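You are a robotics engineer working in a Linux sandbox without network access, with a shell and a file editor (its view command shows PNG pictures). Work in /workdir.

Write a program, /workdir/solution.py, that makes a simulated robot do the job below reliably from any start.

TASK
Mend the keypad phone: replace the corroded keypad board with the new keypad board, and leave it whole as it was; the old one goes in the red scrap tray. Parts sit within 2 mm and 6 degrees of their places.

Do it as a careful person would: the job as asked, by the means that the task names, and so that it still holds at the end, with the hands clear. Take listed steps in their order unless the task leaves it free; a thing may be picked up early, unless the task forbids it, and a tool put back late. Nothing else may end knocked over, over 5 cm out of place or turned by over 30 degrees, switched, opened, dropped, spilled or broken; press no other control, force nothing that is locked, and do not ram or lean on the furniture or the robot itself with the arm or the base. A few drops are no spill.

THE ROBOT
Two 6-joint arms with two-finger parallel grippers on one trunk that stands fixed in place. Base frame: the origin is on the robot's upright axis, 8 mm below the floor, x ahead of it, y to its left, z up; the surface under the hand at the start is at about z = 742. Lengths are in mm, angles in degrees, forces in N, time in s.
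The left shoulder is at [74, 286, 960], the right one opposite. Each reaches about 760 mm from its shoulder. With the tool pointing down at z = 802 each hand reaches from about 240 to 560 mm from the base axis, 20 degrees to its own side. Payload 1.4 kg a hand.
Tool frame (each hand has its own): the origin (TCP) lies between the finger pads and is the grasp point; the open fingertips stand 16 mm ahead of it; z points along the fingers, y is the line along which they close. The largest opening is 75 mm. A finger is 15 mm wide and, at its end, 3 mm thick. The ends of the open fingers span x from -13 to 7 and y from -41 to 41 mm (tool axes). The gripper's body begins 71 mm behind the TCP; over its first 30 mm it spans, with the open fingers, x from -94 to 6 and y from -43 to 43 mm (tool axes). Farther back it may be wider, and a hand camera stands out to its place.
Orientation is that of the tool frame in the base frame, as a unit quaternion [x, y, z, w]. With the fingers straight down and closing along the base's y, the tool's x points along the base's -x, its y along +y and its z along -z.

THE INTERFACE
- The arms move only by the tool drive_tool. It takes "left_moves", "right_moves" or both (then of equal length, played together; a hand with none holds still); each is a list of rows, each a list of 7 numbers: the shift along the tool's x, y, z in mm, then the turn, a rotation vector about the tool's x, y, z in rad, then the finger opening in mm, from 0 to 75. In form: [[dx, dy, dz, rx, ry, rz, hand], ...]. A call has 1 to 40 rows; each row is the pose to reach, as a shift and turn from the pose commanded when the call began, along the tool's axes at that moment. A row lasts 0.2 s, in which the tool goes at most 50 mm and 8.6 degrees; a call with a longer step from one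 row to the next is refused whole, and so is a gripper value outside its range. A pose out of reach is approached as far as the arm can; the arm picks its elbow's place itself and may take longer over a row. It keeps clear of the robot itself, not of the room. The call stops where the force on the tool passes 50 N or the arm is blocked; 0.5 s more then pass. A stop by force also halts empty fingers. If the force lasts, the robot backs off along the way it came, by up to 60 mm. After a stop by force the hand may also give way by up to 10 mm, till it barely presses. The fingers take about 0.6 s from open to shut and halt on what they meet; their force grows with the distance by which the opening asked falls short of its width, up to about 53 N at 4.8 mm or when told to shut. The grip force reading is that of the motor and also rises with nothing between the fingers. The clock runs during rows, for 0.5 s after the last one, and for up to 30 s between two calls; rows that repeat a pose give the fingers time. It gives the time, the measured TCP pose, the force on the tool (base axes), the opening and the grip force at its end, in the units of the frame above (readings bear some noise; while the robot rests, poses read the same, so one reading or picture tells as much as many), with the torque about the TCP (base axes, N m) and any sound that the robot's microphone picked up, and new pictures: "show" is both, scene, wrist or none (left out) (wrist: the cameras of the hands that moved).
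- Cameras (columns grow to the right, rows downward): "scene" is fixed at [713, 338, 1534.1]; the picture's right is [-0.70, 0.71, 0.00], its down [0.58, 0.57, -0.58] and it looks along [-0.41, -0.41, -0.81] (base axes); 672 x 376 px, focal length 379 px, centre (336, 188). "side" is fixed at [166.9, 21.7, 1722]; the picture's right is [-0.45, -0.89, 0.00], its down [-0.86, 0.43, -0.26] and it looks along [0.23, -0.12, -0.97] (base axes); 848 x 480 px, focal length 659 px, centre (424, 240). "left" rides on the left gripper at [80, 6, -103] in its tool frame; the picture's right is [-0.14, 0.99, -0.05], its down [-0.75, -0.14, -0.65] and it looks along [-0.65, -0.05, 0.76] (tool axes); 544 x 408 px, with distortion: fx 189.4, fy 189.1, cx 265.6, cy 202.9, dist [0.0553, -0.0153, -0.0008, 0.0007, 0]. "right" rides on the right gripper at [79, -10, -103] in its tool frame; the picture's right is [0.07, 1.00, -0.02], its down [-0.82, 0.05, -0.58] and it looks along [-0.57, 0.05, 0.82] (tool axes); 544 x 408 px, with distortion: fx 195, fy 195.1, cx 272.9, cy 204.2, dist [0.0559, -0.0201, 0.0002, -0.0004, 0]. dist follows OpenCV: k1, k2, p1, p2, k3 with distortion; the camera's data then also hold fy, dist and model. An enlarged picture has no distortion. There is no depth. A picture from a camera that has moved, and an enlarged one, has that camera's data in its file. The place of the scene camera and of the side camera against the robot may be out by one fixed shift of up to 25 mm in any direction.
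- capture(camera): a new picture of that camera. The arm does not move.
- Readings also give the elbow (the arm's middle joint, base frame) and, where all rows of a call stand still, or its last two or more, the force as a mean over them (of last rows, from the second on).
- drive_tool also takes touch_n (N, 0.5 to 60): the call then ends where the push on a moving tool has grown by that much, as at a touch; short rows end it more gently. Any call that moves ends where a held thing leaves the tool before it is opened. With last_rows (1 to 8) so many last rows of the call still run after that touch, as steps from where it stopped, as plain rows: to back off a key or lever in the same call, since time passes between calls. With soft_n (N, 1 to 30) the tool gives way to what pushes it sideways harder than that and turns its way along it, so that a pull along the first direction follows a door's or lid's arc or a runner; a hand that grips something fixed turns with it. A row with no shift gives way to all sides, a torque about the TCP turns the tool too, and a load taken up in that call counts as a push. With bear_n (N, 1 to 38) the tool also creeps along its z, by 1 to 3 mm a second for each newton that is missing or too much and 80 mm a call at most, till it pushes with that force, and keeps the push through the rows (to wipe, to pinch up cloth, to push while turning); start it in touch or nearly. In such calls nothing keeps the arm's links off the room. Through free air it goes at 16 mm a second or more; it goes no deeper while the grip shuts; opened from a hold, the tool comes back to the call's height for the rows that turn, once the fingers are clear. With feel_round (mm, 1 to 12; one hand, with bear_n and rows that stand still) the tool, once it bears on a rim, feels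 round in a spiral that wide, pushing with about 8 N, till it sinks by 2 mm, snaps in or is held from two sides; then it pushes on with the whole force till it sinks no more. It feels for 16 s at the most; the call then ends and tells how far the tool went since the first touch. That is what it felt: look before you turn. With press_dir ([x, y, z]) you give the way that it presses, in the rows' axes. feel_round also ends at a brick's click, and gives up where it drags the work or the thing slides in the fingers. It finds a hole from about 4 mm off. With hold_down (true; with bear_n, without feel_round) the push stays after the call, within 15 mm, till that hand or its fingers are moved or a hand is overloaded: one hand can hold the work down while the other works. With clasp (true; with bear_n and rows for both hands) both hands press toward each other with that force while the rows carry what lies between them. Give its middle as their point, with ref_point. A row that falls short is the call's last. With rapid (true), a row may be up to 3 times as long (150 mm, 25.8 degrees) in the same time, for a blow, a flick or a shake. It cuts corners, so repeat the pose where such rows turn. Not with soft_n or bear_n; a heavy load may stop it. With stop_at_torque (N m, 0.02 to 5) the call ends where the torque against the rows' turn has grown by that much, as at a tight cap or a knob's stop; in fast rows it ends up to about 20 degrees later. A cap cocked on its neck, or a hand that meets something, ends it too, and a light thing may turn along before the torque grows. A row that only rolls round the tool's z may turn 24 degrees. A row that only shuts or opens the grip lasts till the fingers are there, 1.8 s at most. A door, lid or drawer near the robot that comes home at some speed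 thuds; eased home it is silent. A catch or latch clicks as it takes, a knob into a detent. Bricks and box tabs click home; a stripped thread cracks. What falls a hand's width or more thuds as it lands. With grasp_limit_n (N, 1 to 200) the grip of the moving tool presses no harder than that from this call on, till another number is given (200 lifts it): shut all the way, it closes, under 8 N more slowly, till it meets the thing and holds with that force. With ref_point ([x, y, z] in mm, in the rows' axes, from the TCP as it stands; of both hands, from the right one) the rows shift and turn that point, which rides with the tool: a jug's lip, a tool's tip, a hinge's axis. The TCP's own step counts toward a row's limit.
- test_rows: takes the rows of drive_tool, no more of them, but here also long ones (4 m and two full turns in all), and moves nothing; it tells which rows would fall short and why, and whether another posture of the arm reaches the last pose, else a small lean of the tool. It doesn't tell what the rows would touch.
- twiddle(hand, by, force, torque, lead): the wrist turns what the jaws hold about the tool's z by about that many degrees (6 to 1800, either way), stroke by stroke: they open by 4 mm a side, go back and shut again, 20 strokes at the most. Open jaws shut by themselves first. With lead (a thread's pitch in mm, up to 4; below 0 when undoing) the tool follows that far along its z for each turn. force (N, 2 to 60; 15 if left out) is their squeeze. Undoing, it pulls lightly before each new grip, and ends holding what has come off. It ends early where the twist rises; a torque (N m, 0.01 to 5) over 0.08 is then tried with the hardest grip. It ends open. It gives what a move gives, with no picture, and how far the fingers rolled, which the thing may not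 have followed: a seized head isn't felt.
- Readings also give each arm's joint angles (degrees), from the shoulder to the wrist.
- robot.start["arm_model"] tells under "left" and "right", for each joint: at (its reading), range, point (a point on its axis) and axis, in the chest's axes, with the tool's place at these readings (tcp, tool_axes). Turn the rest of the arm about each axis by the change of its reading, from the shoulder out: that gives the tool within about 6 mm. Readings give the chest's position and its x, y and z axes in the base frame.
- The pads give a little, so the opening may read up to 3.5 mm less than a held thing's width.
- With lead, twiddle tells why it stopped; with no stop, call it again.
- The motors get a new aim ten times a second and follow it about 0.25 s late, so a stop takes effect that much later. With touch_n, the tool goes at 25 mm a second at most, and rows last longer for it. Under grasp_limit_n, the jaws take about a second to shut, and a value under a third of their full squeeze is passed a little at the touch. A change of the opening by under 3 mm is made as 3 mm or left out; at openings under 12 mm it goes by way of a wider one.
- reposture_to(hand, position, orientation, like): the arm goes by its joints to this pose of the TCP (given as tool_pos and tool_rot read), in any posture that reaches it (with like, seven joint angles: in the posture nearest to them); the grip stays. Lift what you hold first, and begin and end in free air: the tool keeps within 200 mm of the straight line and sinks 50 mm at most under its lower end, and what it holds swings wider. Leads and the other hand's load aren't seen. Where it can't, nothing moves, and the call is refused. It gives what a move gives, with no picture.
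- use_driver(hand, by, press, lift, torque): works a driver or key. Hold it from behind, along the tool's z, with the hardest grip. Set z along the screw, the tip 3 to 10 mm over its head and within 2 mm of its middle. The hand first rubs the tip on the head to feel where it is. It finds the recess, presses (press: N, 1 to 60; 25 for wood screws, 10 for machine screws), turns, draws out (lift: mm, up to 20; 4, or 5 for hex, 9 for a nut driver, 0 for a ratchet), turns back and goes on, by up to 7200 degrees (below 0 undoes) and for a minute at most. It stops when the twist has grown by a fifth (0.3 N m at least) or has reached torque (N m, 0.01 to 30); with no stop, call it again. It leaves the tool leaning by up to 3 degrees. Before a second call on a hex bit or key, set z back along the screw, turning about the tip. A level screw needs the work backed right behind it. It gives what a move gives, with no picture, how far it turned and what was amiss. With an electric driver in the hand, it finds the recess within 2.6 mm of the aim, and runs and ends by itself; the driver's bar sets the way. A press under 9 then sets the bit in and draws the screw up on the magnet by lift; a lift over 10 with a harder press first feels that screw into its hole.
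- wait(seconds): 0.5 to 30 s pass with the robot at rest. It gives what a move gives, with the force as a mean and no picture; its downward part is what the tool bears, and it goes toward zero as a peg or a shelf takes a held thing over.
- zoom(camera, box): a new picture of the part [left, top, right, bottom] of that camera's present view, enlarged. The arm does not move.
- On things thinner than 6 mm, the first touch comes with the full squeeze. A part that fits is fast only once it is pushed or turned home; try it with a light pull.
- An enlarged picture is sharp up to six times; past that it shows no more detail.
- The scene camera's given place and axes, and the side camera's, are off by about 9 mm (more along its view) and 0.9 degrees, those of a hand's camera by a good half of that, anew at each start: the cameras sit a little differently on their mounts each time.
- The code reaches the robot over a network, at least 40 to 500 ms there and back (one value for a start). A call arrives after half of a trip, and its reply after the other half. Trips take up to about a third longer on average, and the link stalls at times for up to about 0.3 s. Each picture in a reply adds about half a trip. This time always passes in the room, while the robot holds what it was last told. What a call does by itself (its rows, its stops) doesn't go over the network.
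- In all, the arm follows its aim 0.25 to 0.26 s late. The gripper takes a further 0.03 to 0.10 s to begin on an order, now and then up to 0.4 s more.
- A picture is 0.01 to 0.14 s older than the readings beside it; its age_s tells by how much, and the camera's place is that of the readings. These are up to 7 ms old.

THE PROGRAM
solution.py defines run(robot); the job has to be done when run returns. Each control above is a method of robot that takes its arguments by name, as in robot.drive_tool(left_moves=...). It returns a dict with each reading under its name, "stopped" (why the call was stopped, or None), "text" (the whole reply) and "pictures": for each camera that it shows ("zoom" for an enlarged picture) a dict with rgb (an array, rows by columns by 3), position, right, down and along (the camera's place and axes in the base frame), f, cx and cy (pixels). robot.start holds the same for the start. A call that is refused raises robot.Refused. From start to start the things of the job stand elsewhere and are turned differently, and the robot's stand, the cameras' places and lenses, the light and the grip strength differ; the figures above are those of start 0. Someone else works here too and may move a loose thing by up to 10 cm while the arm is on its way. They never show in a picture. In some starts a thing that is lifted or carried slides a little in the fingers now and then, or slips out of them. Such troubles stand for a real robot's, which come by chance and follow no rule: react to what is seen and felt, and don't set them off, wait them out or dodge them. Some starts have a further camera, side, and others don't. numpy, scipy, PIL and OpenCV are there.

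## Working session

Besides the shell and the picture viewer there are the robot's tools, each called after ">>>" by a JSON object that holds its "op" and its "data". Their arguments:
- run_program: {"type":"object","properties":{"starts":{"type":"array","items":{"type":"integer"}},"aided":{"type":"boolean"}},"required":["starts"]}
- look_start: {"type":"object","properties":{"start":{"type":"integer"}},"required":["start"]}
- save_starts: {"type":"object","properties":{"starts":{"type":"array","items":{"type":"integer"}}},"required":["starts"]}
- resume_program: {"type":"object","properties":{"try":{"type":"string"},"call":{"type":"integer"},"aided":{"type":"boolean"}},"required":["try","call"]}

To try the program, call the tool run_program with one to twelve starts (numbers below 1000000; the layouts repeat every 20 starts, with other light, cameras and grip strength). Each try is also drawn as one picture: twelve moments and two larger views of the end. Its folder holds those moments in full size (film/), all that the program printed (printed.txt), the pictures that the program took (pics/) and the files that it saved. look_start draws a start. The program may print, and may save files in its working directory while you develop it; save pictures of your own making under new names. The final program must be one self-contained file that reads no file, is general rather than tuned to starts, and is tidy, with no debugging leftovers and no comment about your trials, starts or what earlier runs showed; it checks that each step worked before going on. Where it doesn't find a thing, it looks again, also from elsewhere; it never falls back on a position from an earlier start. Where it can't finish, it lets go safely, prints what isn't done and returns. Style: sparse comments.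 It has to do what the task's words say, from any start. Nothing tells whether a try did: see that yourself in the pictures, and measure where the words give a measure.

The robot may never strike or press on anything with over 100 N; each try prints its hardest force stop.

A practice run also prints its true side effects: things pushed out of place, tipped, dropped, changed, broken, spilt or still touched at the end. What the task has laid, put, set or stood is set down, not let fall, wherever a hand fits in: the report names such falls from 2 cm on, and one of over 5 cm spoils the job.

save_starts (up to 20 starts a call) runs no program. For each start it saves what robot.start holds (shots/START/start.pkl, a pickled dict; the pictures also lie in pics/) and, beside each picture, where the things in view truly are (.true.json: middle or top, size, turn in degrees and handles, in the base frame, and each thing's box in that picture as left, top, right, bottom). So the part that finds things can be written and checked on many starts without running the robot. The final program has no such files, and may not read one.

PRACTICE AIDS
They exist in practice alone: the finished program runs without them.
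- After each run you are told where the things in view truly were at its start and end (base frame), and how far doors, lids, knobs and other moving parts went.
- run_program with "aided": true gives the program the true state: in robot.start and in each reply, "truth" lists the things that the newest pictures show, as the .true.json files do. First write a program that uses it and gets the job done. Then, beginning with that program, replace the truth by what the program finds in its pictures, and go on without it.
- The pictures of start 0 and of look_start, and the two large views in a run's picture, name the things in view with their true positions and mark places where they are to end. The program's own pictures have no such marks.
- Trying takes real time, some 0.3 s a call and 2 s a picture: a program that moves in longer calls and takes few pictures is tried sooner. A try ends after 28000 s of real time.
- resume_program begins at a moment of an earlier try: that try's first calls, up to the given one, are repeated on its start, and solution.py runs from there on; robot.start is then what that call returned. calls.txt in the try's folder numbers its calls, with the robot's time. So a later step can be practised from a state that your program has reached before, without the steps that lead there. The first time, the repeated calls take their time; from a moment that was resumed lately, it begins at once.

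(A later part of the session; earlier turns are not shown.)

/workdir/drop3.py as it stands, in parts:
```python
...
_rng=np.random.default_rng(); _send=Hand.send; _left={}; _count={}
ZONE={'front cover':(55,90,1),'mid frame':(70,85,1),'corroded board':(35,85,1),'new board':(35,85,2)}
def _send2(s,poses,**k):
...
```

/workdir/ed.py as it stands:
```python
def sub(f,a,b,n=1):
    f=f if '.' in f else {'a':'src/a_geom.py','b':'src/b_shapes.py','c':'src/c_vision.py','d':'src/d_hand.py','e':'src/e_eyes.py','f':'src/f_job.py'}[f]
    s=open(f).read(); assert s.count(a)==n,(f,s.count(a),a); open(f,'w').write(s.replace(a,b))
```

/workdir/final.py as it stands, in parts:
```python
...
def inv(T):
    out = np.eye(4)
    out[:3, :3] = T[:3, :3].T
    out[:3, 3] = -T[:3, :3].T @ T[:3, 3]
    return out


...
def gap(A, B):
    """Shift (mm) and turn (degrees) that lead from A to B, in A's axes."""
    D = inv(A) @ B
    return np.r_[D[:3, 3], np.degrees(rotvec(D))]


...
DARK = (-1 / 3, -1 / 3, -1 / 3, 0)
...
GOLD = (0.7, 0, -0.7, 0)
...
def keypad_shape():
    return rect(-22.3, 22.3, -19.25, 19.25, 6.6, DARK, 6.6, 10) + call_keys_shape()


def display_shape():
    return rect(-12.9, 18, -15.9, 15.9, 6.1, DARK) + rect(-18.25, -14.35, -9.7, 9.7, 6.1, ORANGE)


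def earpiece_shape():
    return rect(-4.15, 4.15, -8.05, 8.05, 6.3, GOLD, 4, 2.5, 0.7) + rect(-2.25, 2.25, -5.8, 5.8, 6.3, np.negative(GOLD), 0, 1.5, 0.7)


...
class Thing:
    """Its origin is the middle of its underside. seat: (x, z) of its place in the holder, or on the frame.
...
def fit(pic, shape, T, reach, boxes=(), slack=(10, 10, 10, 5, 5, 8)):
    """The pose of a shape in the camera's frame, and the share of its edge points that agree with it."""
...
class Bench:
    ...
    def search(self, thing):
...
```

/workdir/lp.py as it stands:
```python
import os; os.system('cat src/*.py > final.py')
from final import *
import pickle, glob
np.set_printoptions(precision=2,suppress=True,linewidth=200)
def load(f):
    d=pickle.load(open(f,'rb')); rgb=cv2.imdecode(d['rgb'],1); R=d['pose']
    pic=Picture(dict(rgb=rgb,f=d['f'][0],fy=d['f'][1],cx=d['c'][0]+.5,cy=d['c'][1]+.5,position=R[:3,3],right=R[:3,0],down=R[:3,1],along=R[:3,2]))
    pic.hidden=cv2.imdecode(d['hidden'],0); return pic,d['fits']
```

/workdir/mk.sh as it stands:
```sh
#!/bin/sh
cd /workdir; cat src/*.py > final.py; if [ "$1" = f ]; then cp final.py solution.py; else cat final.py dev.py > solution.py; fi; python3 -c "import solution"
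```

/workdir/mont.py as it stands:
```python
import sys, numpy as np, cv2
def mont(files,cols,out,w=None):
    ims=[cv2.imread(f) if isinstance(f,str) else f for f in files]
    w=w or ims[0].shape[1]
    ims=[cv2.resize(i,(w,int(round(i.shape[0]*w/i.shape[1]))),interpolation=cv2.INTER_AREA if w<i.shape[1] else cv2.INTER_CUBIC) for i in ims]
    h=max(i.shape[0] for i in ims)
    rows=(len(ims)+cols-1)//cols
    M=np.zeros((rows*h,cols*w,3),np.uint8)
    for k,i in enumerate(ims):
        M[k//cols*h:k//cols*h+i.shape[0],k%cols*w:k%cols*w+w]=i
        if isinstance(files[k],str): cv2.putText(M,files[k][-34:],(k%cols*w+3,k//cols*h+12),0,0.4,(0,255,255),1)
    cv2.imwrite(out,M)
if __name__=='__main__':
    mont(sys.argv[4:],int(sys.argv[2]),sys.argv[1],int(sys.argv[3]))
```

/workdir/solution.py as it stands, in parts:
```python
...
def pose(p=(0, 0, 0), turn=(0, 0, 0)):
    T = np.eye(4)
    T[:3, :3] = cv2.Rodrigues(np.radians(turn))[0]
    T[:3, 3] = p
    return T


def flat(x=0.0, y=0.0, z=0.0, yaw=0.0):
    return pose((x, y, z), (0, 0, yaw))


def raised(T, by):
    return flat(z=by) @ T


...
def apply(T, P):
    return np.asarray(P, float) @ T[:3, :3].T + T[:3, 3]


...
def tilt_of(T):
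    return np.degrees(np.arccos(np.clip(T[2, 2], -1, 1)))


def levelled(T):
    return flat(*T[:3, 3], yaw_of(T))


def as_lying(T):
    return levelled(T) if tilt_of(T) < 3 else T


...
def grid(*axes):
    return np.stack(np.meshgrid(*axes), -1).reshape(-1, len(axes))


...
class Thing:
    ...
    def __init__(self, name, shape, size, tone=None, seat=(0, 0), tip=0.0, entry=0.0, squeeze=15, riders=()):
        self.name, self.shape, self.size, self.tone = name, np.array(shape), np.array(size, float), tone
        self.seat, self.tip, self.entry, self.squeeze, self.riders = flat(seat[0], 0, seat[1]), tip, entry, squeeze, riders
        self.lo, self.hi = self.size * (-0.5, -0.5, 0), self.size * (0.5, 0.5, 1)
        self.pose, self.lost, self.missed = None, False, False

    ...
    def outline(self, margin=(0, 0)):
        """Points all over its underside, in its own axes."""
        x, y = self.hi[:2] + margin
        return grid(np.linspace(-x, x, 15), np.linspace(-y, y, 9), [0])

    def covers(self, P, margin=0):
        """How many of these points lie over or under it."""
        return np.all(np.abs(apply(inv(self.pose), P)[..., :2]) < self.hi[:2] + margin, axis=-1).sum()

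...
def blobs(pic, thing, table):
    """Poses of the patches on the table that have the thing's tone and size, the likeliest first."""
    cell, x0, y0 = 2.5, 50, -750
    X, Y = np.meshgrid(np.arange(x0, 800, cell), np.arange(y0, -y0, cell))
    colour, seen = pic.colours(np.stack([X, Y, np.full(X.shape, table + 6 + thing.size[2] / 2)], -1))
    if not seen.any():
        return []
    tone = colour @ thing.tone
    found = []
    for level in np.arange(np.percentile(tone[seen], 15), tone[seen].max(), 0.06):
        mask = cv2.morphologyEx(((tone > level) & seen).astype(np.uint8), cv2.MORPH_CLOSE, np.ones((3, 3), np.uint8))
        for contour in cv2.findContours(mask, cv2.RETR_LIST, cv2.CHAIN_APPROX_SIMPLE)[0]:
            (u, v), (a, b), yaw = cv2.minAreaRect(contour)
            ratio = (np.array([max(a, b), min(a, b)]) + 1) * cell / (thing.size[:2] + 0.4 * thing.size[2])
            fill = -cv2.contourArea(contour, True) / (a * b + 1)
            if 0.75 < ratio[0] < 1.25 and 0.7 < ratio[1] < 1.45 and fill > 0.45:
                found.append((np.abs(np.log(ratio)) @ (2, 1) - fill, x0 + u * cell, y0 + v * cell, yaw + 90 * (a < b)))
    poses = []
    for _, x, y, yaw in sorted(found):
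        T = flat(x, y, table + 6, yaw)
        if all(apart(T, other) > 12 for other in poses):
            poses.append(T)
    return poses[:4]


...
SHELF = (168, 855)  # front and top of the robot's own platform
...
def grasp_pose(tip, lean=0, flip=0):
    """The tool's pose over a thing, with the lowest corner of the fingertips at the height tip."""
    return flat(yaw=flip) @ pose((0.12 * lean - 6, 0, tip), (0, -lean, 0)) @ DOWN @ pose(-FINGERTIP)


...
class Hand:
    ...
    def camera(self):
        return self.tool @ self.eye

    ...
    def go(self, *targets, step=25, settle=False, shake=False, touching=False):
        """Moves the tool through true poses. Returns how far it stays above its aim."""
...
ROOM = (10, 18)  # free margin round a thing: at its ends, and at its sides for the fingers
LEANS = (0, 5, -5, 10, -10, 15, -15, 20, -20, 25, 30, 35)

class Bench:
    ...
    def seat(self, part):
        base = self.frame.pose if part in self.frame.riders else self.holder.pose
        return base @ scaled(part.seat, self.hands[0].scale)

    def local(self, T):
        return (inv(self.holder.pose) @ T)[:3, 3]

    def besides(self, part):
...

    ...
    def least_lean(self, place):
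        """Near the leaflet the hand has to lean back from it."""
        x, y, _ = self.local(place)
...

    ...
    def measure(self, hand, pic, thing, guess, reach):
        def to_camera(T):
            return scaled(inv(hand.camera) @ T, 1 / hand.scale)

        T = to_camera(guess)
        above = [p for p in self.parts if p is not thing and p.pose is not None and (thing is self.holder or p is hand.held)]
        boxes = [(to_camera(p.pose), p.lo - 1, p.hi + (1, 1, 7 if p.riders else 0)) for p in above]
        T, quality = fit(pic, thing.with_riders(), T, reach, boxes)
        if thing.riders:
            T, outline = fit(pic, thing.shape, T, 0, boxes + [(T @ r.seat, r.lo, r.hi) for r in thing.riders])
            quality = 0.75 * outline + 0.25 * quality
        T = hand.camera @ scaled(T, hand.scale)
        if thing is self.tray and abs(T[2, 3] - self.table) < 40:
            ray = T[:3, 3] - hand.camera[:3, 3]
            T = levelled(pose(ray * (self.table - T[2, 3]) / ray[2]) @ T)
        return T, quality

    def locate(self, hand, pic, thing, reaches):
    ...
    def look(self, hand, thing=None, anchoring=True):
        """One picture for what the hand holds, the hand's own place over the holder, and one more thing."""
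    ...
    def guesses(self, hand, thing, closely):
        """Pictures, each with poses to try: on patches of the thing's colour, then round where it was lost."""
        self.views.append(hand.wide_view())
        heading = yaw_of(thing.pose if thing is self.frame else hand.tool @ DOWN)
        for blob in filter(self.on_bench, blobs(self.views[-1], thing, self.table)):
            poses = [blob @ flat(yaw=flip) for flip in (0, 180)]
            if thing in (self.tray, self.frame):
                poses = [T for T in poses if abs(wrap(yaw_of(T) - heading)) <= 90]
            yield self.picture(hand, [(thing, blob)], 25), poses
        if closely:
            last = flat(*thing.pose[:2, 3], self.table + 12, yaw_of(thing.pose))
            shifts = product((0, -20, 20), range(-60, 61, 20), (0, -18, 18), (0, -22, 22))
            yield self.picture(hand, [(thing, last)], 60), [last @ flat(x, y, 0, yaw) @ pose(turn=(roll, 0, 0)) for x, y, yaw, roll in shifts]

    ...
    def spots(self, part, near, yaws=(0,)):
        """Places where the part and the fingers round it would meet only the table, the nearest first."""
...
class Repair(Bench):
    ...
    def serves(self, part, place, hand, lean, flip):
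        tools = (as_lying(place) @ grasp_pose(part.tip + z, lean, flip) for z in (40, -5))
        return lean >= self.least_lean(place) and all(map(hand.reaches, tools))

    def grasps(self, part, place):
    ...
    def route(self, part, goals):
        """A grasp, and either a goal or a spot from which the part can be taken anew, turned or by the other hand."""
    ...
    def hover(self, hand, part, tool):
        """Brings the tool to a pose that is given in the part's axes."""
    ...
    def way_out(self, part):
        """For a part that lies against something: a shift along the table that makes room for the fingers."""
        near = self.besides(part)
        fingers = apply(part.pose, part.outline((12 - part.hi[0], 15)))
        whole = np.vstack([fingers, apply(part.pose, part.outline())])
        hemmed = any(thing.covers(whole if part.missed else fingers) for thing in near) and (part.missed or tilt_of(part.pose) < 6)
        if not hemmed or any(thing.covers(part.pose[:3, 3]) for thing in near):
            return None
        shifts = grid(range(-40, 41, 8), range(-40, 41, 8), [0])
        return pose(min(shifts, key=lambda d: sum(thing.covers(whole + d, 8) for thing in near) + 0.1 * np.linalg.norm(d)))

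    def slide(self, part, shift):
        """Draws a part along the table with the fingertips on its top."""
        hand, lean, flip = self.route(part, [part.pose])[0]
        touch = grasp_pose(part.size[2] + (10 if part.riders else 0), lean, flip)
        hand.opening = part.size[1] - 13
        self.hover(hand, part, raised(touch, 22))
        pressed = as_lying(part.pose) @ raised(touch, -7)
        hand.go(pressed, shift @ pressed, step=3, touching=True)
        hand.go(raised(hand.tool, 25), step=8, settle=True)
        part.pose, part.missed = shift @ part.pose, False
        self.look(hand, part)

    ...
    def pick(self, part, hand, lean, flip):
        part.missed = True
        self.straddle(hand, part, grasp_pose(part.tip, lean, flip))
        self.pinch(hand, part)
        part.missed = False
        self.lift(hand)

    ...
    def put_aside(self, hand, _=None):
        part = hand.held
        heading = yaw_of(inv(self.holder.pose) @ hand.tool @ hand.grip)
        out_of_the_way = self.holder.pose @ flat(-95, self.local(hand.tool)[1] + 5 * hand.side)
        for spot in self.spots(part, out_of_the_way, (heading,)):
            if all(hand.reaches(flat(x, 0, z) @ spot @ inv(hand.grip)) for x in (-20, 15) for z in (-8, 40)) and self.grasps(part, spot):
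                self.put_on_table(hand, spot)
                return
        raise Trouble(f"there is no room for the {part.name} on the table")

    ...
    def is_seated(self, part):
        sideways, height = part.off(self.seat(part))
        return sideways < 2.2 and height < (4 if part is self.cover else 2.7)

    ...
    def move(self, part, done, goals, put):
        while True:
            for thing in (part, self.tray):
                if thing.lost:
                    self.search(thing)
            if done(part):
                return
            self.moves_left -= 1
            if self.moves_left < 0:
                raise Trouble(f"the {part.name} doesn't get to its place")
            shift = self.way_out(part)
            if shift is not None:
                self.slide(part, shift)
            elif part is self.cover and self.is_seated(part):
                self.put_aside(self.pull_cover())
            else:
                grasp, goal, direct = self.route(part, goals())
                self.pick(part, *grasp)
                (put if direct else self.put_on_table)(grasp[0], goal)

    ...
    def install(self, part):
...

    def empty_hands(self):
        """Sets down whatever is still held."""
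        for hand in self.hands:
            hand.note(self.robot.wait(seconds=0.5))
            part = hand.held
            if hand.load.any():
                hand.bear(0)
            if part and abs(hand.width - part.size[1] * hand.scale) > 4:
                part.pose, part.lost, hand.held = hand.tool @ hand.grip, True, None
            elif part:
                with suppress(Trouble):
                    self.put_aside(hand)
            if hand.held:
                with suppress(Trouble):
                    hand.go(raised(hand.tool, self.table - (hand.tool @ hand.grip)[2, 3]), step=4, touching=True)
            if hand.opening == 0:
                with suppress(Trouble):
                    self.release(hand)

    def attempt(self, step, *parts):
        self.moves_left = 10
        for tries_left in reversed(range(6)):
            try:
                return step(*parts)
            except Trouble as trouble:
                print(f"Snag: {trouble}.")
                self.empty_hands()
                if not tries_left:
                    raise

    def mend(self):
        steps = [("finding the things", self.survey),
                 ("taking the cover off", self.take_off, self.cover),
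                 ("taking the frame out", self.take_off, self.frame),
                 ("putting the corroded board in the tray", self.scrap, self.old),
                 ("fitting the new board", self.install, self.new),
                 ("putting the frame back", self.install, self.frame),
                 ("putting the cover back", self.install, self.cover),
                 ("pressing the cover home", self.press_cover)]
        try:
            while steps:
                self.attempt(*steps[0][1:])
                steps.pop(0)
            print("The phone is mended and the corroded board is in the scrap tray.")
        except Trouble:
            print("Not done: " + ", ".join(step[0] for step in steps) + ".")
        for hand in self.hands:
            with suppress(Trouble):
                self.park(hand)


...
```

View /workdir/view/a.png

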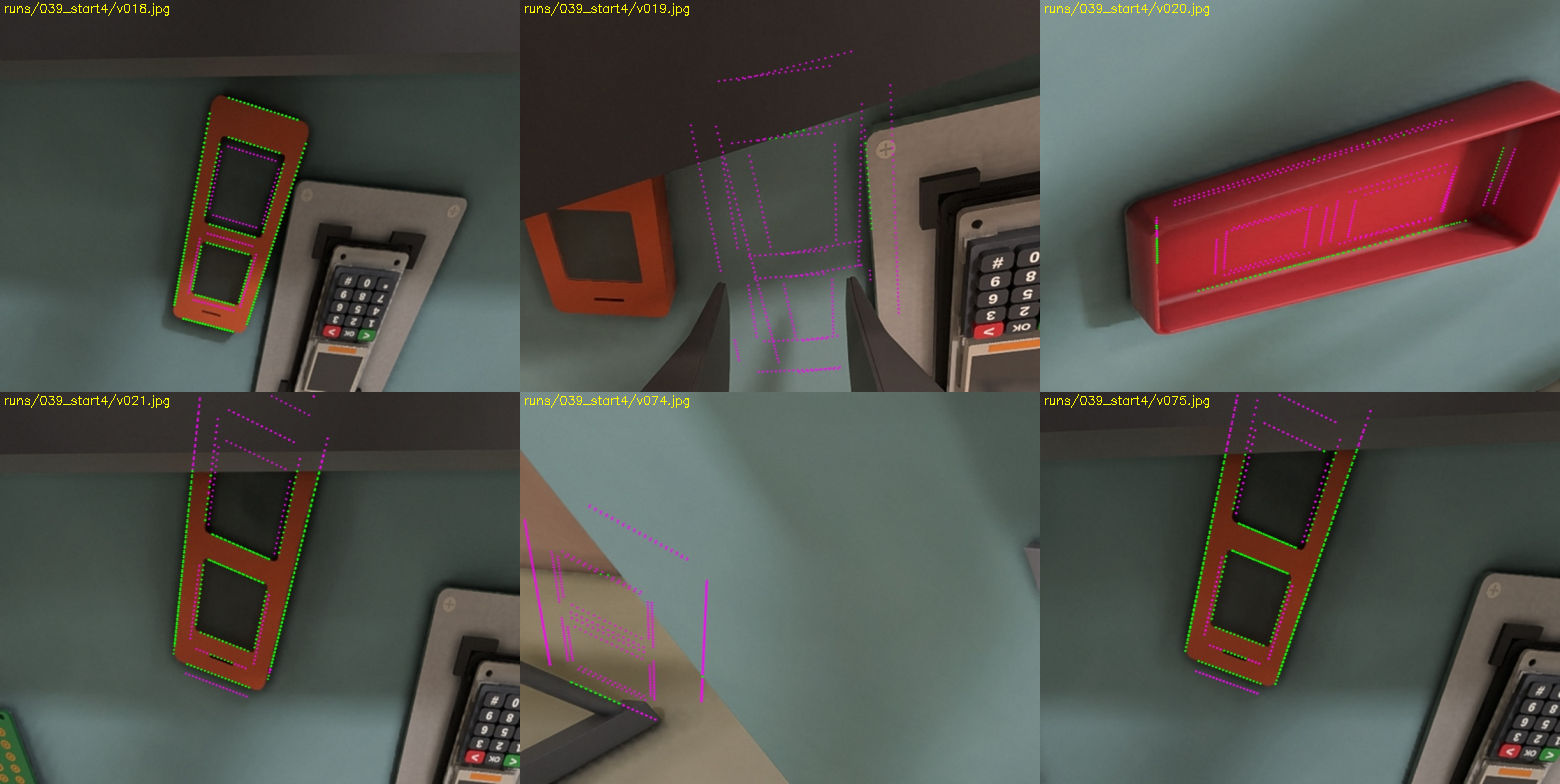

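```bash
cd /workdir
ls runs/039_start13/v0*.jpg | tail -3; ls runs/039_start18/v0*.jpg | tail -1; python3 mont.py view/a.png 3 560 runs/039_start13/v0{27,34}.jpg runs/039_start18/v0{28,51}.jpg runs/039_start7/v0{30,90}.jpg
```

```text
runs/039_start13/v045.jpg
runs/039_start13/v046.jpg
runs/039_start13/v047.jpg
runs/039_start18/v060.jpg
```

View /workdir/view/a.png

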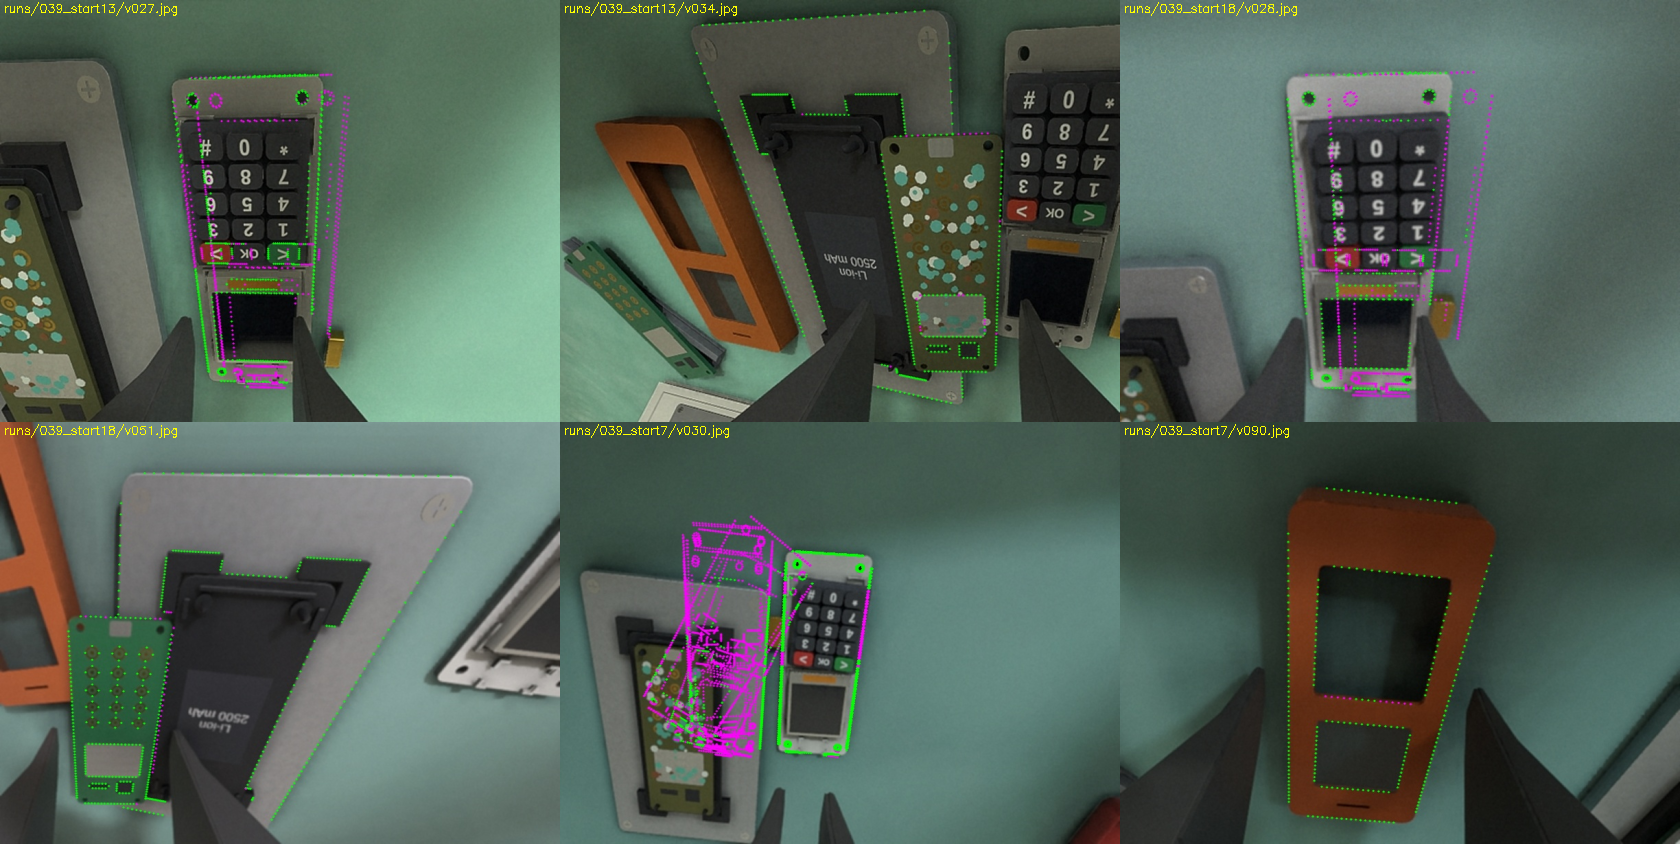

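```bash
cd /workdir && ls runs/034_start21 | grep -v "^v[0-9]" | head -20; for d in runs/02[69]_* runs/03[48]_* runs/039_*; do python3 - $d <<'EOF'
import sys,re,numpy as np
L=open(sys.argv[1]+'/printed.txt').read().splitlines()
out=[]
for name in ('scrap tray',):
    P=[list(map(float,m.groups())) for l in L for m in [re.search(name+r' r \d+ q (\S+) .*\((\S+),(\S+),\S+ y(\S+) t',l)] if m]
    P=np.array([p for p in P if p[0]>.62])
    if len(P) and np.ptp(P[:,1:3],axis=0).max()>18: print(sys.argv[1],name,P[[0,-1]].tolist())
EOF
done; grep -c "isn't where" runs/02[5-9]_*/printed.txt runs/03[0-7]_*/printed.txt | grep -v ":0"
```

```text
calls.txt
film
film.png
pics
printed.txt
solution.py
runs/029_start34 scrap tray [[0.97, 408.3, 105.5, 7.8], [0.97, 577.4, 457.0, 19.8]]
runs/029_start35 scrap tray [[0.97, 354.9, -81.0, 8.3], [0.97, 465.0, 295.4, 34.7]]
runs/038_start14 scrap tray [[0.97, 578.4, 460.0, 20.2], [0.97, 577.3, 455.6, 20.1]]
runs/038_start15 scrap tray [[0.97, 465.5, 296.8, 34.9], [0.97, 465.5, 296.9, 35.1]]
runs/038_start17 scrap tray [[0.79, 359.4, 310.7, 1.3], [0.88, 358.2, 313.8, 1.3]]
runs/028_start2/printed.txt:8
runs/028_start3/printed.txt:8
runs/028_start8/printed.txt:8
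runs/029_start22/printed.txt:2
```

```bash
cd /workdir && cat > rid.py <<'EOF'
from lp import *
import re,sys
class R: pass
keypad = Thing("keypad", keypad_shape(), (44, 38, 6.5), DARK, (-23, 3.4), 3, 8, 6)
riders = [keypad, Thing("display", display_shape(), (39, 35, 6), DARK, (22.4, 3.4), 3, 8, 8), Thing("earpiece", earpiece_shape(), (8, 16, 6), GOLD, (50.1, 3.4), 3, 8, 8)]
for d in sorted(sum((glob.glob(f'runs/{n}_*') for n in sys.argv[1:]),[])):
    txt=open(d+'/printed.txt').read()
    if '> install front' not in txt: continue
    v=re.findall(r'(v\d+) . mid frame',txt.split('> install front')[0])[-1]
    pic,fits=load(f'{d}/{v}.pkl'); T=fits[-1][-2]
    s=''
    for r in riders:
        S=T@r.seat; F,q=fit(pic,r.shape,S,4)
        g=gap(S,F); eye=inv(S)[:3,3]; ray=g[:3]-eye; p=g[:3]-ray*g[2]/ray[2]
        s+=' | %.2f %5.1f %5.1f z%5.1f y%5.1f t%4.1f'%(q,p[0],p[1],g[2],g[5],np.hypot(*g[3:5]))
    print(d[5:].ljust(12),v,s)
EOF
python3 rid.py 029 034 039
```

```text
029_start22  v065  | 0.76  -0.4  -0.6 z  0.1 y -0.2 t 1.6 | 0.97  -0.5   0.0 z  0.1 y -0.2 t 0.1 | 0.71  -0.2  -0.1 z -3.2 y  0.2 t 0.9
029_start23  v064  | 0.96   0.4  -0.3 z  0.0 y -0.1 t 1.4 | 0.76  -0.7   0.0 z -0.3 y -0.1 t 0.5 | 0.67  -0.3   0.3 z -3.4 y  0.2 t 0.9
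029_start27  v056  | 0.84  -0.4   0.4 z -0.6 y -0.1 t 0.8 | 0.84  -0.4  -0.2 z -1.1 y  0.1 t 0.0 | 0.74  -0.9   0.6 z -2.1 y -0.1 t 3.0
029_start28  v059  | 0.96   0.6   0.1 z  0.3 y -0.3 t 1.6 | 0.78   0.0  -0.0 z -0.1 y -0.1 t 0.1 | 0.79  -0.4  -0.0 z -3.1 y  0.3 t 1.8
029_start29  v053  | 0.76   0.4  -0.2 z  0.8 y  0.3 t 2.4 | 0.80  -0.5  -0.1 z  0.6 y -0.1 t 0.2 | 0.78  -1.4  -0.1 z -6.8 y -0.0 t 0.2
029_start30  v054  | 0.83   0.1   0.4 z  0.5 y -0.3 t 0.9 | 0.97  -0.2   0.1 z  0.4 y -0.1 t 0.1 | 0.88  -0.1   0.0 z -1.6 y -0.1 t 0.9
029_start31  v066  | 0.96   0.3   0.4 z  0.0 y  0.0 t 1.4 | 0.80  -0.3   0.2 z -0.3 y -0.0 t 0.2 | 0.75  -0.4   0.4 z  0.6 y  0.1 t 1.5
029_start34  v063  | 0.96   0.0  -0.4 z -0.8 y -0.2 t 0.2 | 0.86  -0.3   0.2 z -1.4 y  0.0 t 0.1 | 0.72  -1.1   0.4 z -4.8 y -0.0 t 3.2
029_start35  v064  | 0.98  -0.3  -0.5 z  0.2 y -0.0 t 0.4 | 0.84  -0.4   0.2 z  0.3 y -0.1 t 0.1 | 0.91  -0.7  -0.0 z -2.5 y  2.8 t 1.7
034_start21  v056  | 0.76  -0.8   0.3 z  0.2 y -0.4 t 1.6 | 0.94  -0.5  -0.0 z  0.9 y  0.0 t 0.2 | 0.81  -0.6   0.3 z  2.5 y  1.1 t 1.5
034_start24  v058  | 0.72   0.1  -1.0 z  1.7 y  0.4 t 2.7 | 0.97  -0.3  -0.4 z  0.3 y -0.1 t 0.5 | 0.72  -0.8  -0.6 z -8.1 y -0.0 t 1.5
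034_start26  v054  | 0.92   0.2   0.5 z  1.0 y  0.2 t 2.3 | 0.94  -0.4   0.3 z  1.1 y -0.2 t 0.2 | 0.71  -0.1   0.0 z -2.0 y -0.2 t 0.2
034_start33  v047  | 0.74  -0.4  -0.2 z  0.2 y  0.7 t 0.6 | 0.90  -0.4   0.4 z  0.2 y -0.0 t 0.1 | 0.62  -0.1  -0.1 z -2.4 y  0.4 t 1.1
034_start36  v063  | 0.76   0.4  -0.1 z  0.3 y  0.0 t 0.5 | 0.97  -0.1   0.0 z  0.7 y  0.0 t 0.2 | 0.71  -0.3   0.2 z  2.3 y  0.5 t 2.0
034_start37  v054  | 0.84  -0.2   0.1 z -0.4 y  1.0 t 1.0 | 0.84  -0.7  -0.0 z -0.9 y -0.4 t 0.3 | 0.64  -1.2   0.2 z -5.3 y -0.2 t 3.3
034_start38  v052  | 0.86  -1.0   0.8 z  0.3 y  0.1 t 0.4 | 0.97  -0.2   0.1 z  0.3 y  0.4 t 0.2 | 0.81  -0.4   0.7 z  2.4 y -0.5 t 1.7
034_start39  v064  | 0.92   0.6   0.5 z -0.2 y  0.2 t 0.9 | 0.78  -0.4   0.2 z -0.4 y -0.1 t 0.4 | 0.69  -1.0   0.2 z -6.7 y  0.2 t 0.6
039_start11  v092  | 0.82  -0.6  -0.5 z  0.2 y -0.5 t 0.7 | 0.97  -0.0   0.1 z  0.5 y -0.2 t 0.1 | 0.71   0.4   0.3 z -2.7 y  0.4 t 0.9
039_start4   v072  | 0.76  -0.7   0.1 z -0.2 y -0.6 t 2.2 | 0.80   0.0  -0.4 z  0.2 y -0.1 t 0.2 | 0.78  -0.9   0.2 z -7.2 y -0.0 t 0.1
039_start5   v109  | 0.80  -0.8   0.2 z -0.3 y -1.0 t 1.8 | 0.97  -0.4  -0.4 z  0.9 y -0.0 t 0.2 | 0.76  -0.4   0.2 z -1.7 y  1.1 t 1.1
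039_start7   v088  | 0.70  -2.3   1.3 z  0.4 y -5.4 t 0.8 | 0.82  -0.7  -0.4 z -0.5 y  0.0 t 0.3 | 0.02   0.0   0.0 z  0.0 y -0.0 t 0.0
```

```bash
cd /workdir && grep -n -B3 -A9 "isn't where" runs/029_start22/printed.txt | grep -v "^[0-9]*-    go" | cut -c1-120 | head -30; grep -n "scrap tray" runs/029_start34/printed.txt | cut -c1-120 | head -8
```

```text
147-   v030 l scrap tray r 4 q 0.50 [-4.4  2.7  0.   0.   0.   1.3] (465.0,189.9,732.4 y-15.1 t0.0)
148-   v030 l scrap tray r 14 q 0.50 [-4.4  2.7  0.   0.   0.   1.3] (465.0,189.9,732.4 y-15.1 t0.0)
149-> spot left scrap tray t 259
150:Snag: the tray isn't where it was.
151-> empty_hands t 259
152-> put_on_table left (368.1,316.4,732.4 y-16.6 t0.0) t 260
154-   v031 l corroded board r 4 q 0.85 [ 0.3  0.  -0.2 -0.2 -0.2 -0. ] (366.6,314.9,748.4 y-16.6 t0.7)
158-   fingers 52.6 52.6
--
178-   v037 l scrap tray r 4 q 0.50 [-3.9  1.   0.   0.   0.   0.5] (450.8,193.4,732.4 y-15.1 t0.0)
179-   v037 l scrap tray r 14 q 0.50 [-3.9  1.   0.   0.   0.   0.5] (450.8,193.4,732.4 y-15.1 t0.0)
180-> spot left scrap tray t 320
181:Snag: the tray isn't where it was.
182-> empty_hands t 320
184-   fingers 52.6 52.6
186-   v038 l corroded board r 4 q 0.95 [ 0.4  0.2 -4.6  0.1  1.4 -0.1] (459.4,189.6,734.4 y-15.7 t0.7)
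187-> scrap corroded board t 331
188-> search scrap tray t 331
190-> spot left scrap tray t 336
46:> spot left scrap tray t 83
47:   v011 l scrap tray r 14 q 0.50 [-2.8  3.7 -6.   0.   0.   0.1] (408.7,122.8,736.2 y7.9 t0.0)
48:> search scrap tray t 83
50:> spot left scrap tray t 90
51:   v012 l scrap tray r 14 q 0.97 [-5.2 -0.5 -6.   0.   0.  -0. ] (408.3,105.5,736.2 y7.8 t0.0)
52:   v013 l scrap tray r 14 q 0.97 [ 5.8 -2.6 -6.   0.   0.  -1.9] (574.0,452.6,736.2 y18.7 t0.0)
124:> search scrap tray t 246
126:> spot left scrap tray t 253
```

```bash
cd /workdir && cat > e_.py <<'EOF'
from ed import sub
sub('e','''20, -20, 25, 30, 35)''','''20, -20, 25, 30, 35, -25, -30, -35)''')
sub('b','self.pose, self.lost, self.missed = None, False, False','self.pose, self.lost, self.misses = None, False, 0')
sub('f','''        tools = (as_lying(place) @ grasp_pose(part.tip + z, lean, flip) for z in (40, -5))
        return lean >= self.least_lean(place) and all(map(hand.reaches, tools))
''','''        tools = [as_lying(place) @ grasp_pose(part.tip + z, lean, flip) for z in (40, -5)]
        in_view = (tools[0] @ hand.eye)[0, 3] > SHELF[0]
        return in_view and lean >= self.least_lean(place) and all(map(hand.reaches, tools))
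''')
sub('f','''        """For a part that lies against something: a shift along the table that makes room for the fingers."""
        near = self.besides(part)
        fingers = apply(part.pose, part.outline((12 - part.hi[0], 15)))
        whole = np.vstack([fingers, apply(part.pose, part.outline())])
        hemmed = any(thing.covers(whole if part.missed else fingers) for thing in near) and (part.missed or tilt_of(part.pose) < 6)
        if not hemmed or any(thing.covers(part.pose[:3, 3]) for thing in near):
            return None
        shifts = grid(range(-40, 41, 8), range(-40, 41, 8), [0])
        return pose(min(shifts, key=lambda d: sum(thing.covers(whole + d, 8) for thing in near) + 0.1 * np.linalg.norm(d)))
''','''        """For a part that lies against something: a shift along the table that makes room for the fingers."""
        def cost(shift):
            crowding = sum(thing.covers(P + shift * k, 6) for thing in loose for P, k in ((fingers, 1), (body, 1), (body, 0.5)))
            x = self.local(pose(shift) @ part.pose)[0]
            return 3 * crowding + self.holder.covers(fingers + shift, 6) + 0.2 * np.linalg.norm(shift) + max(x - 50, 0)

        near = self.besides(part)
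        loose = [thing for thing in near if thing is not self.holder]
        body, fingers = (apply(part.pose, part.outline(margin)) for margin in ((0, 0), (12 - part.hi[0], 15)))
        on_table = tilt_of(part.pose) < 6 and not any(thing.covers(body, -7) for thing in near)
        stuck = part.misses > 1 and not self.is_seated(part) and not any(thing.covers(part.pose[:3, 3]) for thing in loose)
        if (on_table or stuck) and any(thing.covers(fingers) for thing in near):
            return min(grid(range(-66, 67, 6), range(-66, 67, 6), [0]), key=cost)
        return np.zeros(3)
''')
sub('f','''        hand.opening = part.size[1] - 13
''','''        hand.opening = max(part.size[1] - 13, 1)
''')
sub('f','''        hand.go(pressed, shift @ pressed, step=3, touching=True)
        hand.go(raised(hand.tool, 25), step=8, settle=True)
        part.pose, part.missed = shift @ part.pose, False
''','''        lag = 12 * shift / np.linalg.norm(shift)
        hand.go(pressed, pose(shift + lag) @ pressed, step=3, touching=True)
        part.pose, part.misses = hand.tool @ inv(touch), 0
        hand.go(hand.tool, raised(hand.tool, 25), step=8, settle=True)
''')
sub('f','''        part.missed = True
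''','''        part.misses += 1
''')
sub('f','''        part.missed = False
''','''        part.misses = 0
''')
sub('f','''            if shift is not None:''','''            if shift.any():''')
sub('f','''        for spot in self.spots(part, out_of_the_way''','''        out_of_the_way[0, 3] = max(out_of_the_way[0, 3], SHELF[0] + 112)
        for spot in self.spots(part, out_of_the_way''')
sub('f','''        self.moves_left = 10
        for tries_left in reversed(range(6)):''','''        self.moves_left = 14
        for tries_left in reversed(range(9)):''')
# riders
sub('e','''        if thing is self.tray and abs(T[2, 3] - self.table) < 40:
            ray = T[:3, 3] - hand.camera[:3, 3]
            T = levelled(pose(ray * (self.table - T[2, 3]) / ray[2]) @ T)
        return T, quality
''','''        level = guess[2, 3] if thing is hand.held else self.floor(thing, guess)
        if thing in (self.tray, *self.frame.riders) and abs(T[2, 3] - level) < 40:
            ray = T[:3, 3] - hand.camera[:3, 3]
            T = levelled(pose(ray * (level - T[2, 3]) / ray[2]) @ T)
        return T, quality

    def floor(self, thing, T):
        """The height of what lies under a thing whose picture doesn't tell its distance."""
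        bases = (self.frame, self.holder) if thing in self.frame.riders else ()
        return next((base.pose[2, 3] + base.size[2] for base in bases if base.covers(T[:3, 3])), self.table)
''')
sub('e','''            poses = [blob @ flat(yaw=flip) for flip in (0, 180)]
''','''            poses = [blob @ flat(yaw=yaw) for yaw in range(0, 360, 90 if thing in self.frame.riders else 180)]
''')
sub('c','''(thing.size[:2] + 0.4 * thing.size[2])''','''(np.sort(thing.size[:2])[::-1] + 0.4 * thing.size[2])''')
sub('f','''        return sideways < 2.2 and height''','''        return sideways < (2.2 if part in self.parts else 2.8) and height''')
sub('f','''    def empty_hands(self):''','''    def check_riders(self):
        """The keypad, the display and the earpiece lie loose on the frame."""
        hand, lean, _ = self.route(self.frame, [self.frame.pose])[0]
        hand.opening = 75
        self.hover(hand, self.frame, grasp_pose(35, lean))
        for rider in self.frame.riders:
            if rider.pose is None:
                rider.pose = self.seat(rider)
                self.look(hand, rider)
        for rider in self.frame.riders:
            self.install(rider)

    def empty_hands(self):''')
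sub('f','''                 ("putting the cover back"''','''                 ("having the small parts in their places", self.check_riders),
                 ("putting the cover back"''')
sub('drop3.py','d[:2,3]','d[:2]')
sub('drop3.py',"'front cover':(55,90,1),'mid frame':(70,85,1),'corroded board':(35,85,1),'new board':(35,85,2)","'front cover':(55,90,0),'mid frame':(76,92,2),'corroded board':(35,125,1),'new board':(35,125,1)")
EOF
python3 e_.py; ./mk.sh; cat drop3.py >> solution.py
```

```text
(no output)
```

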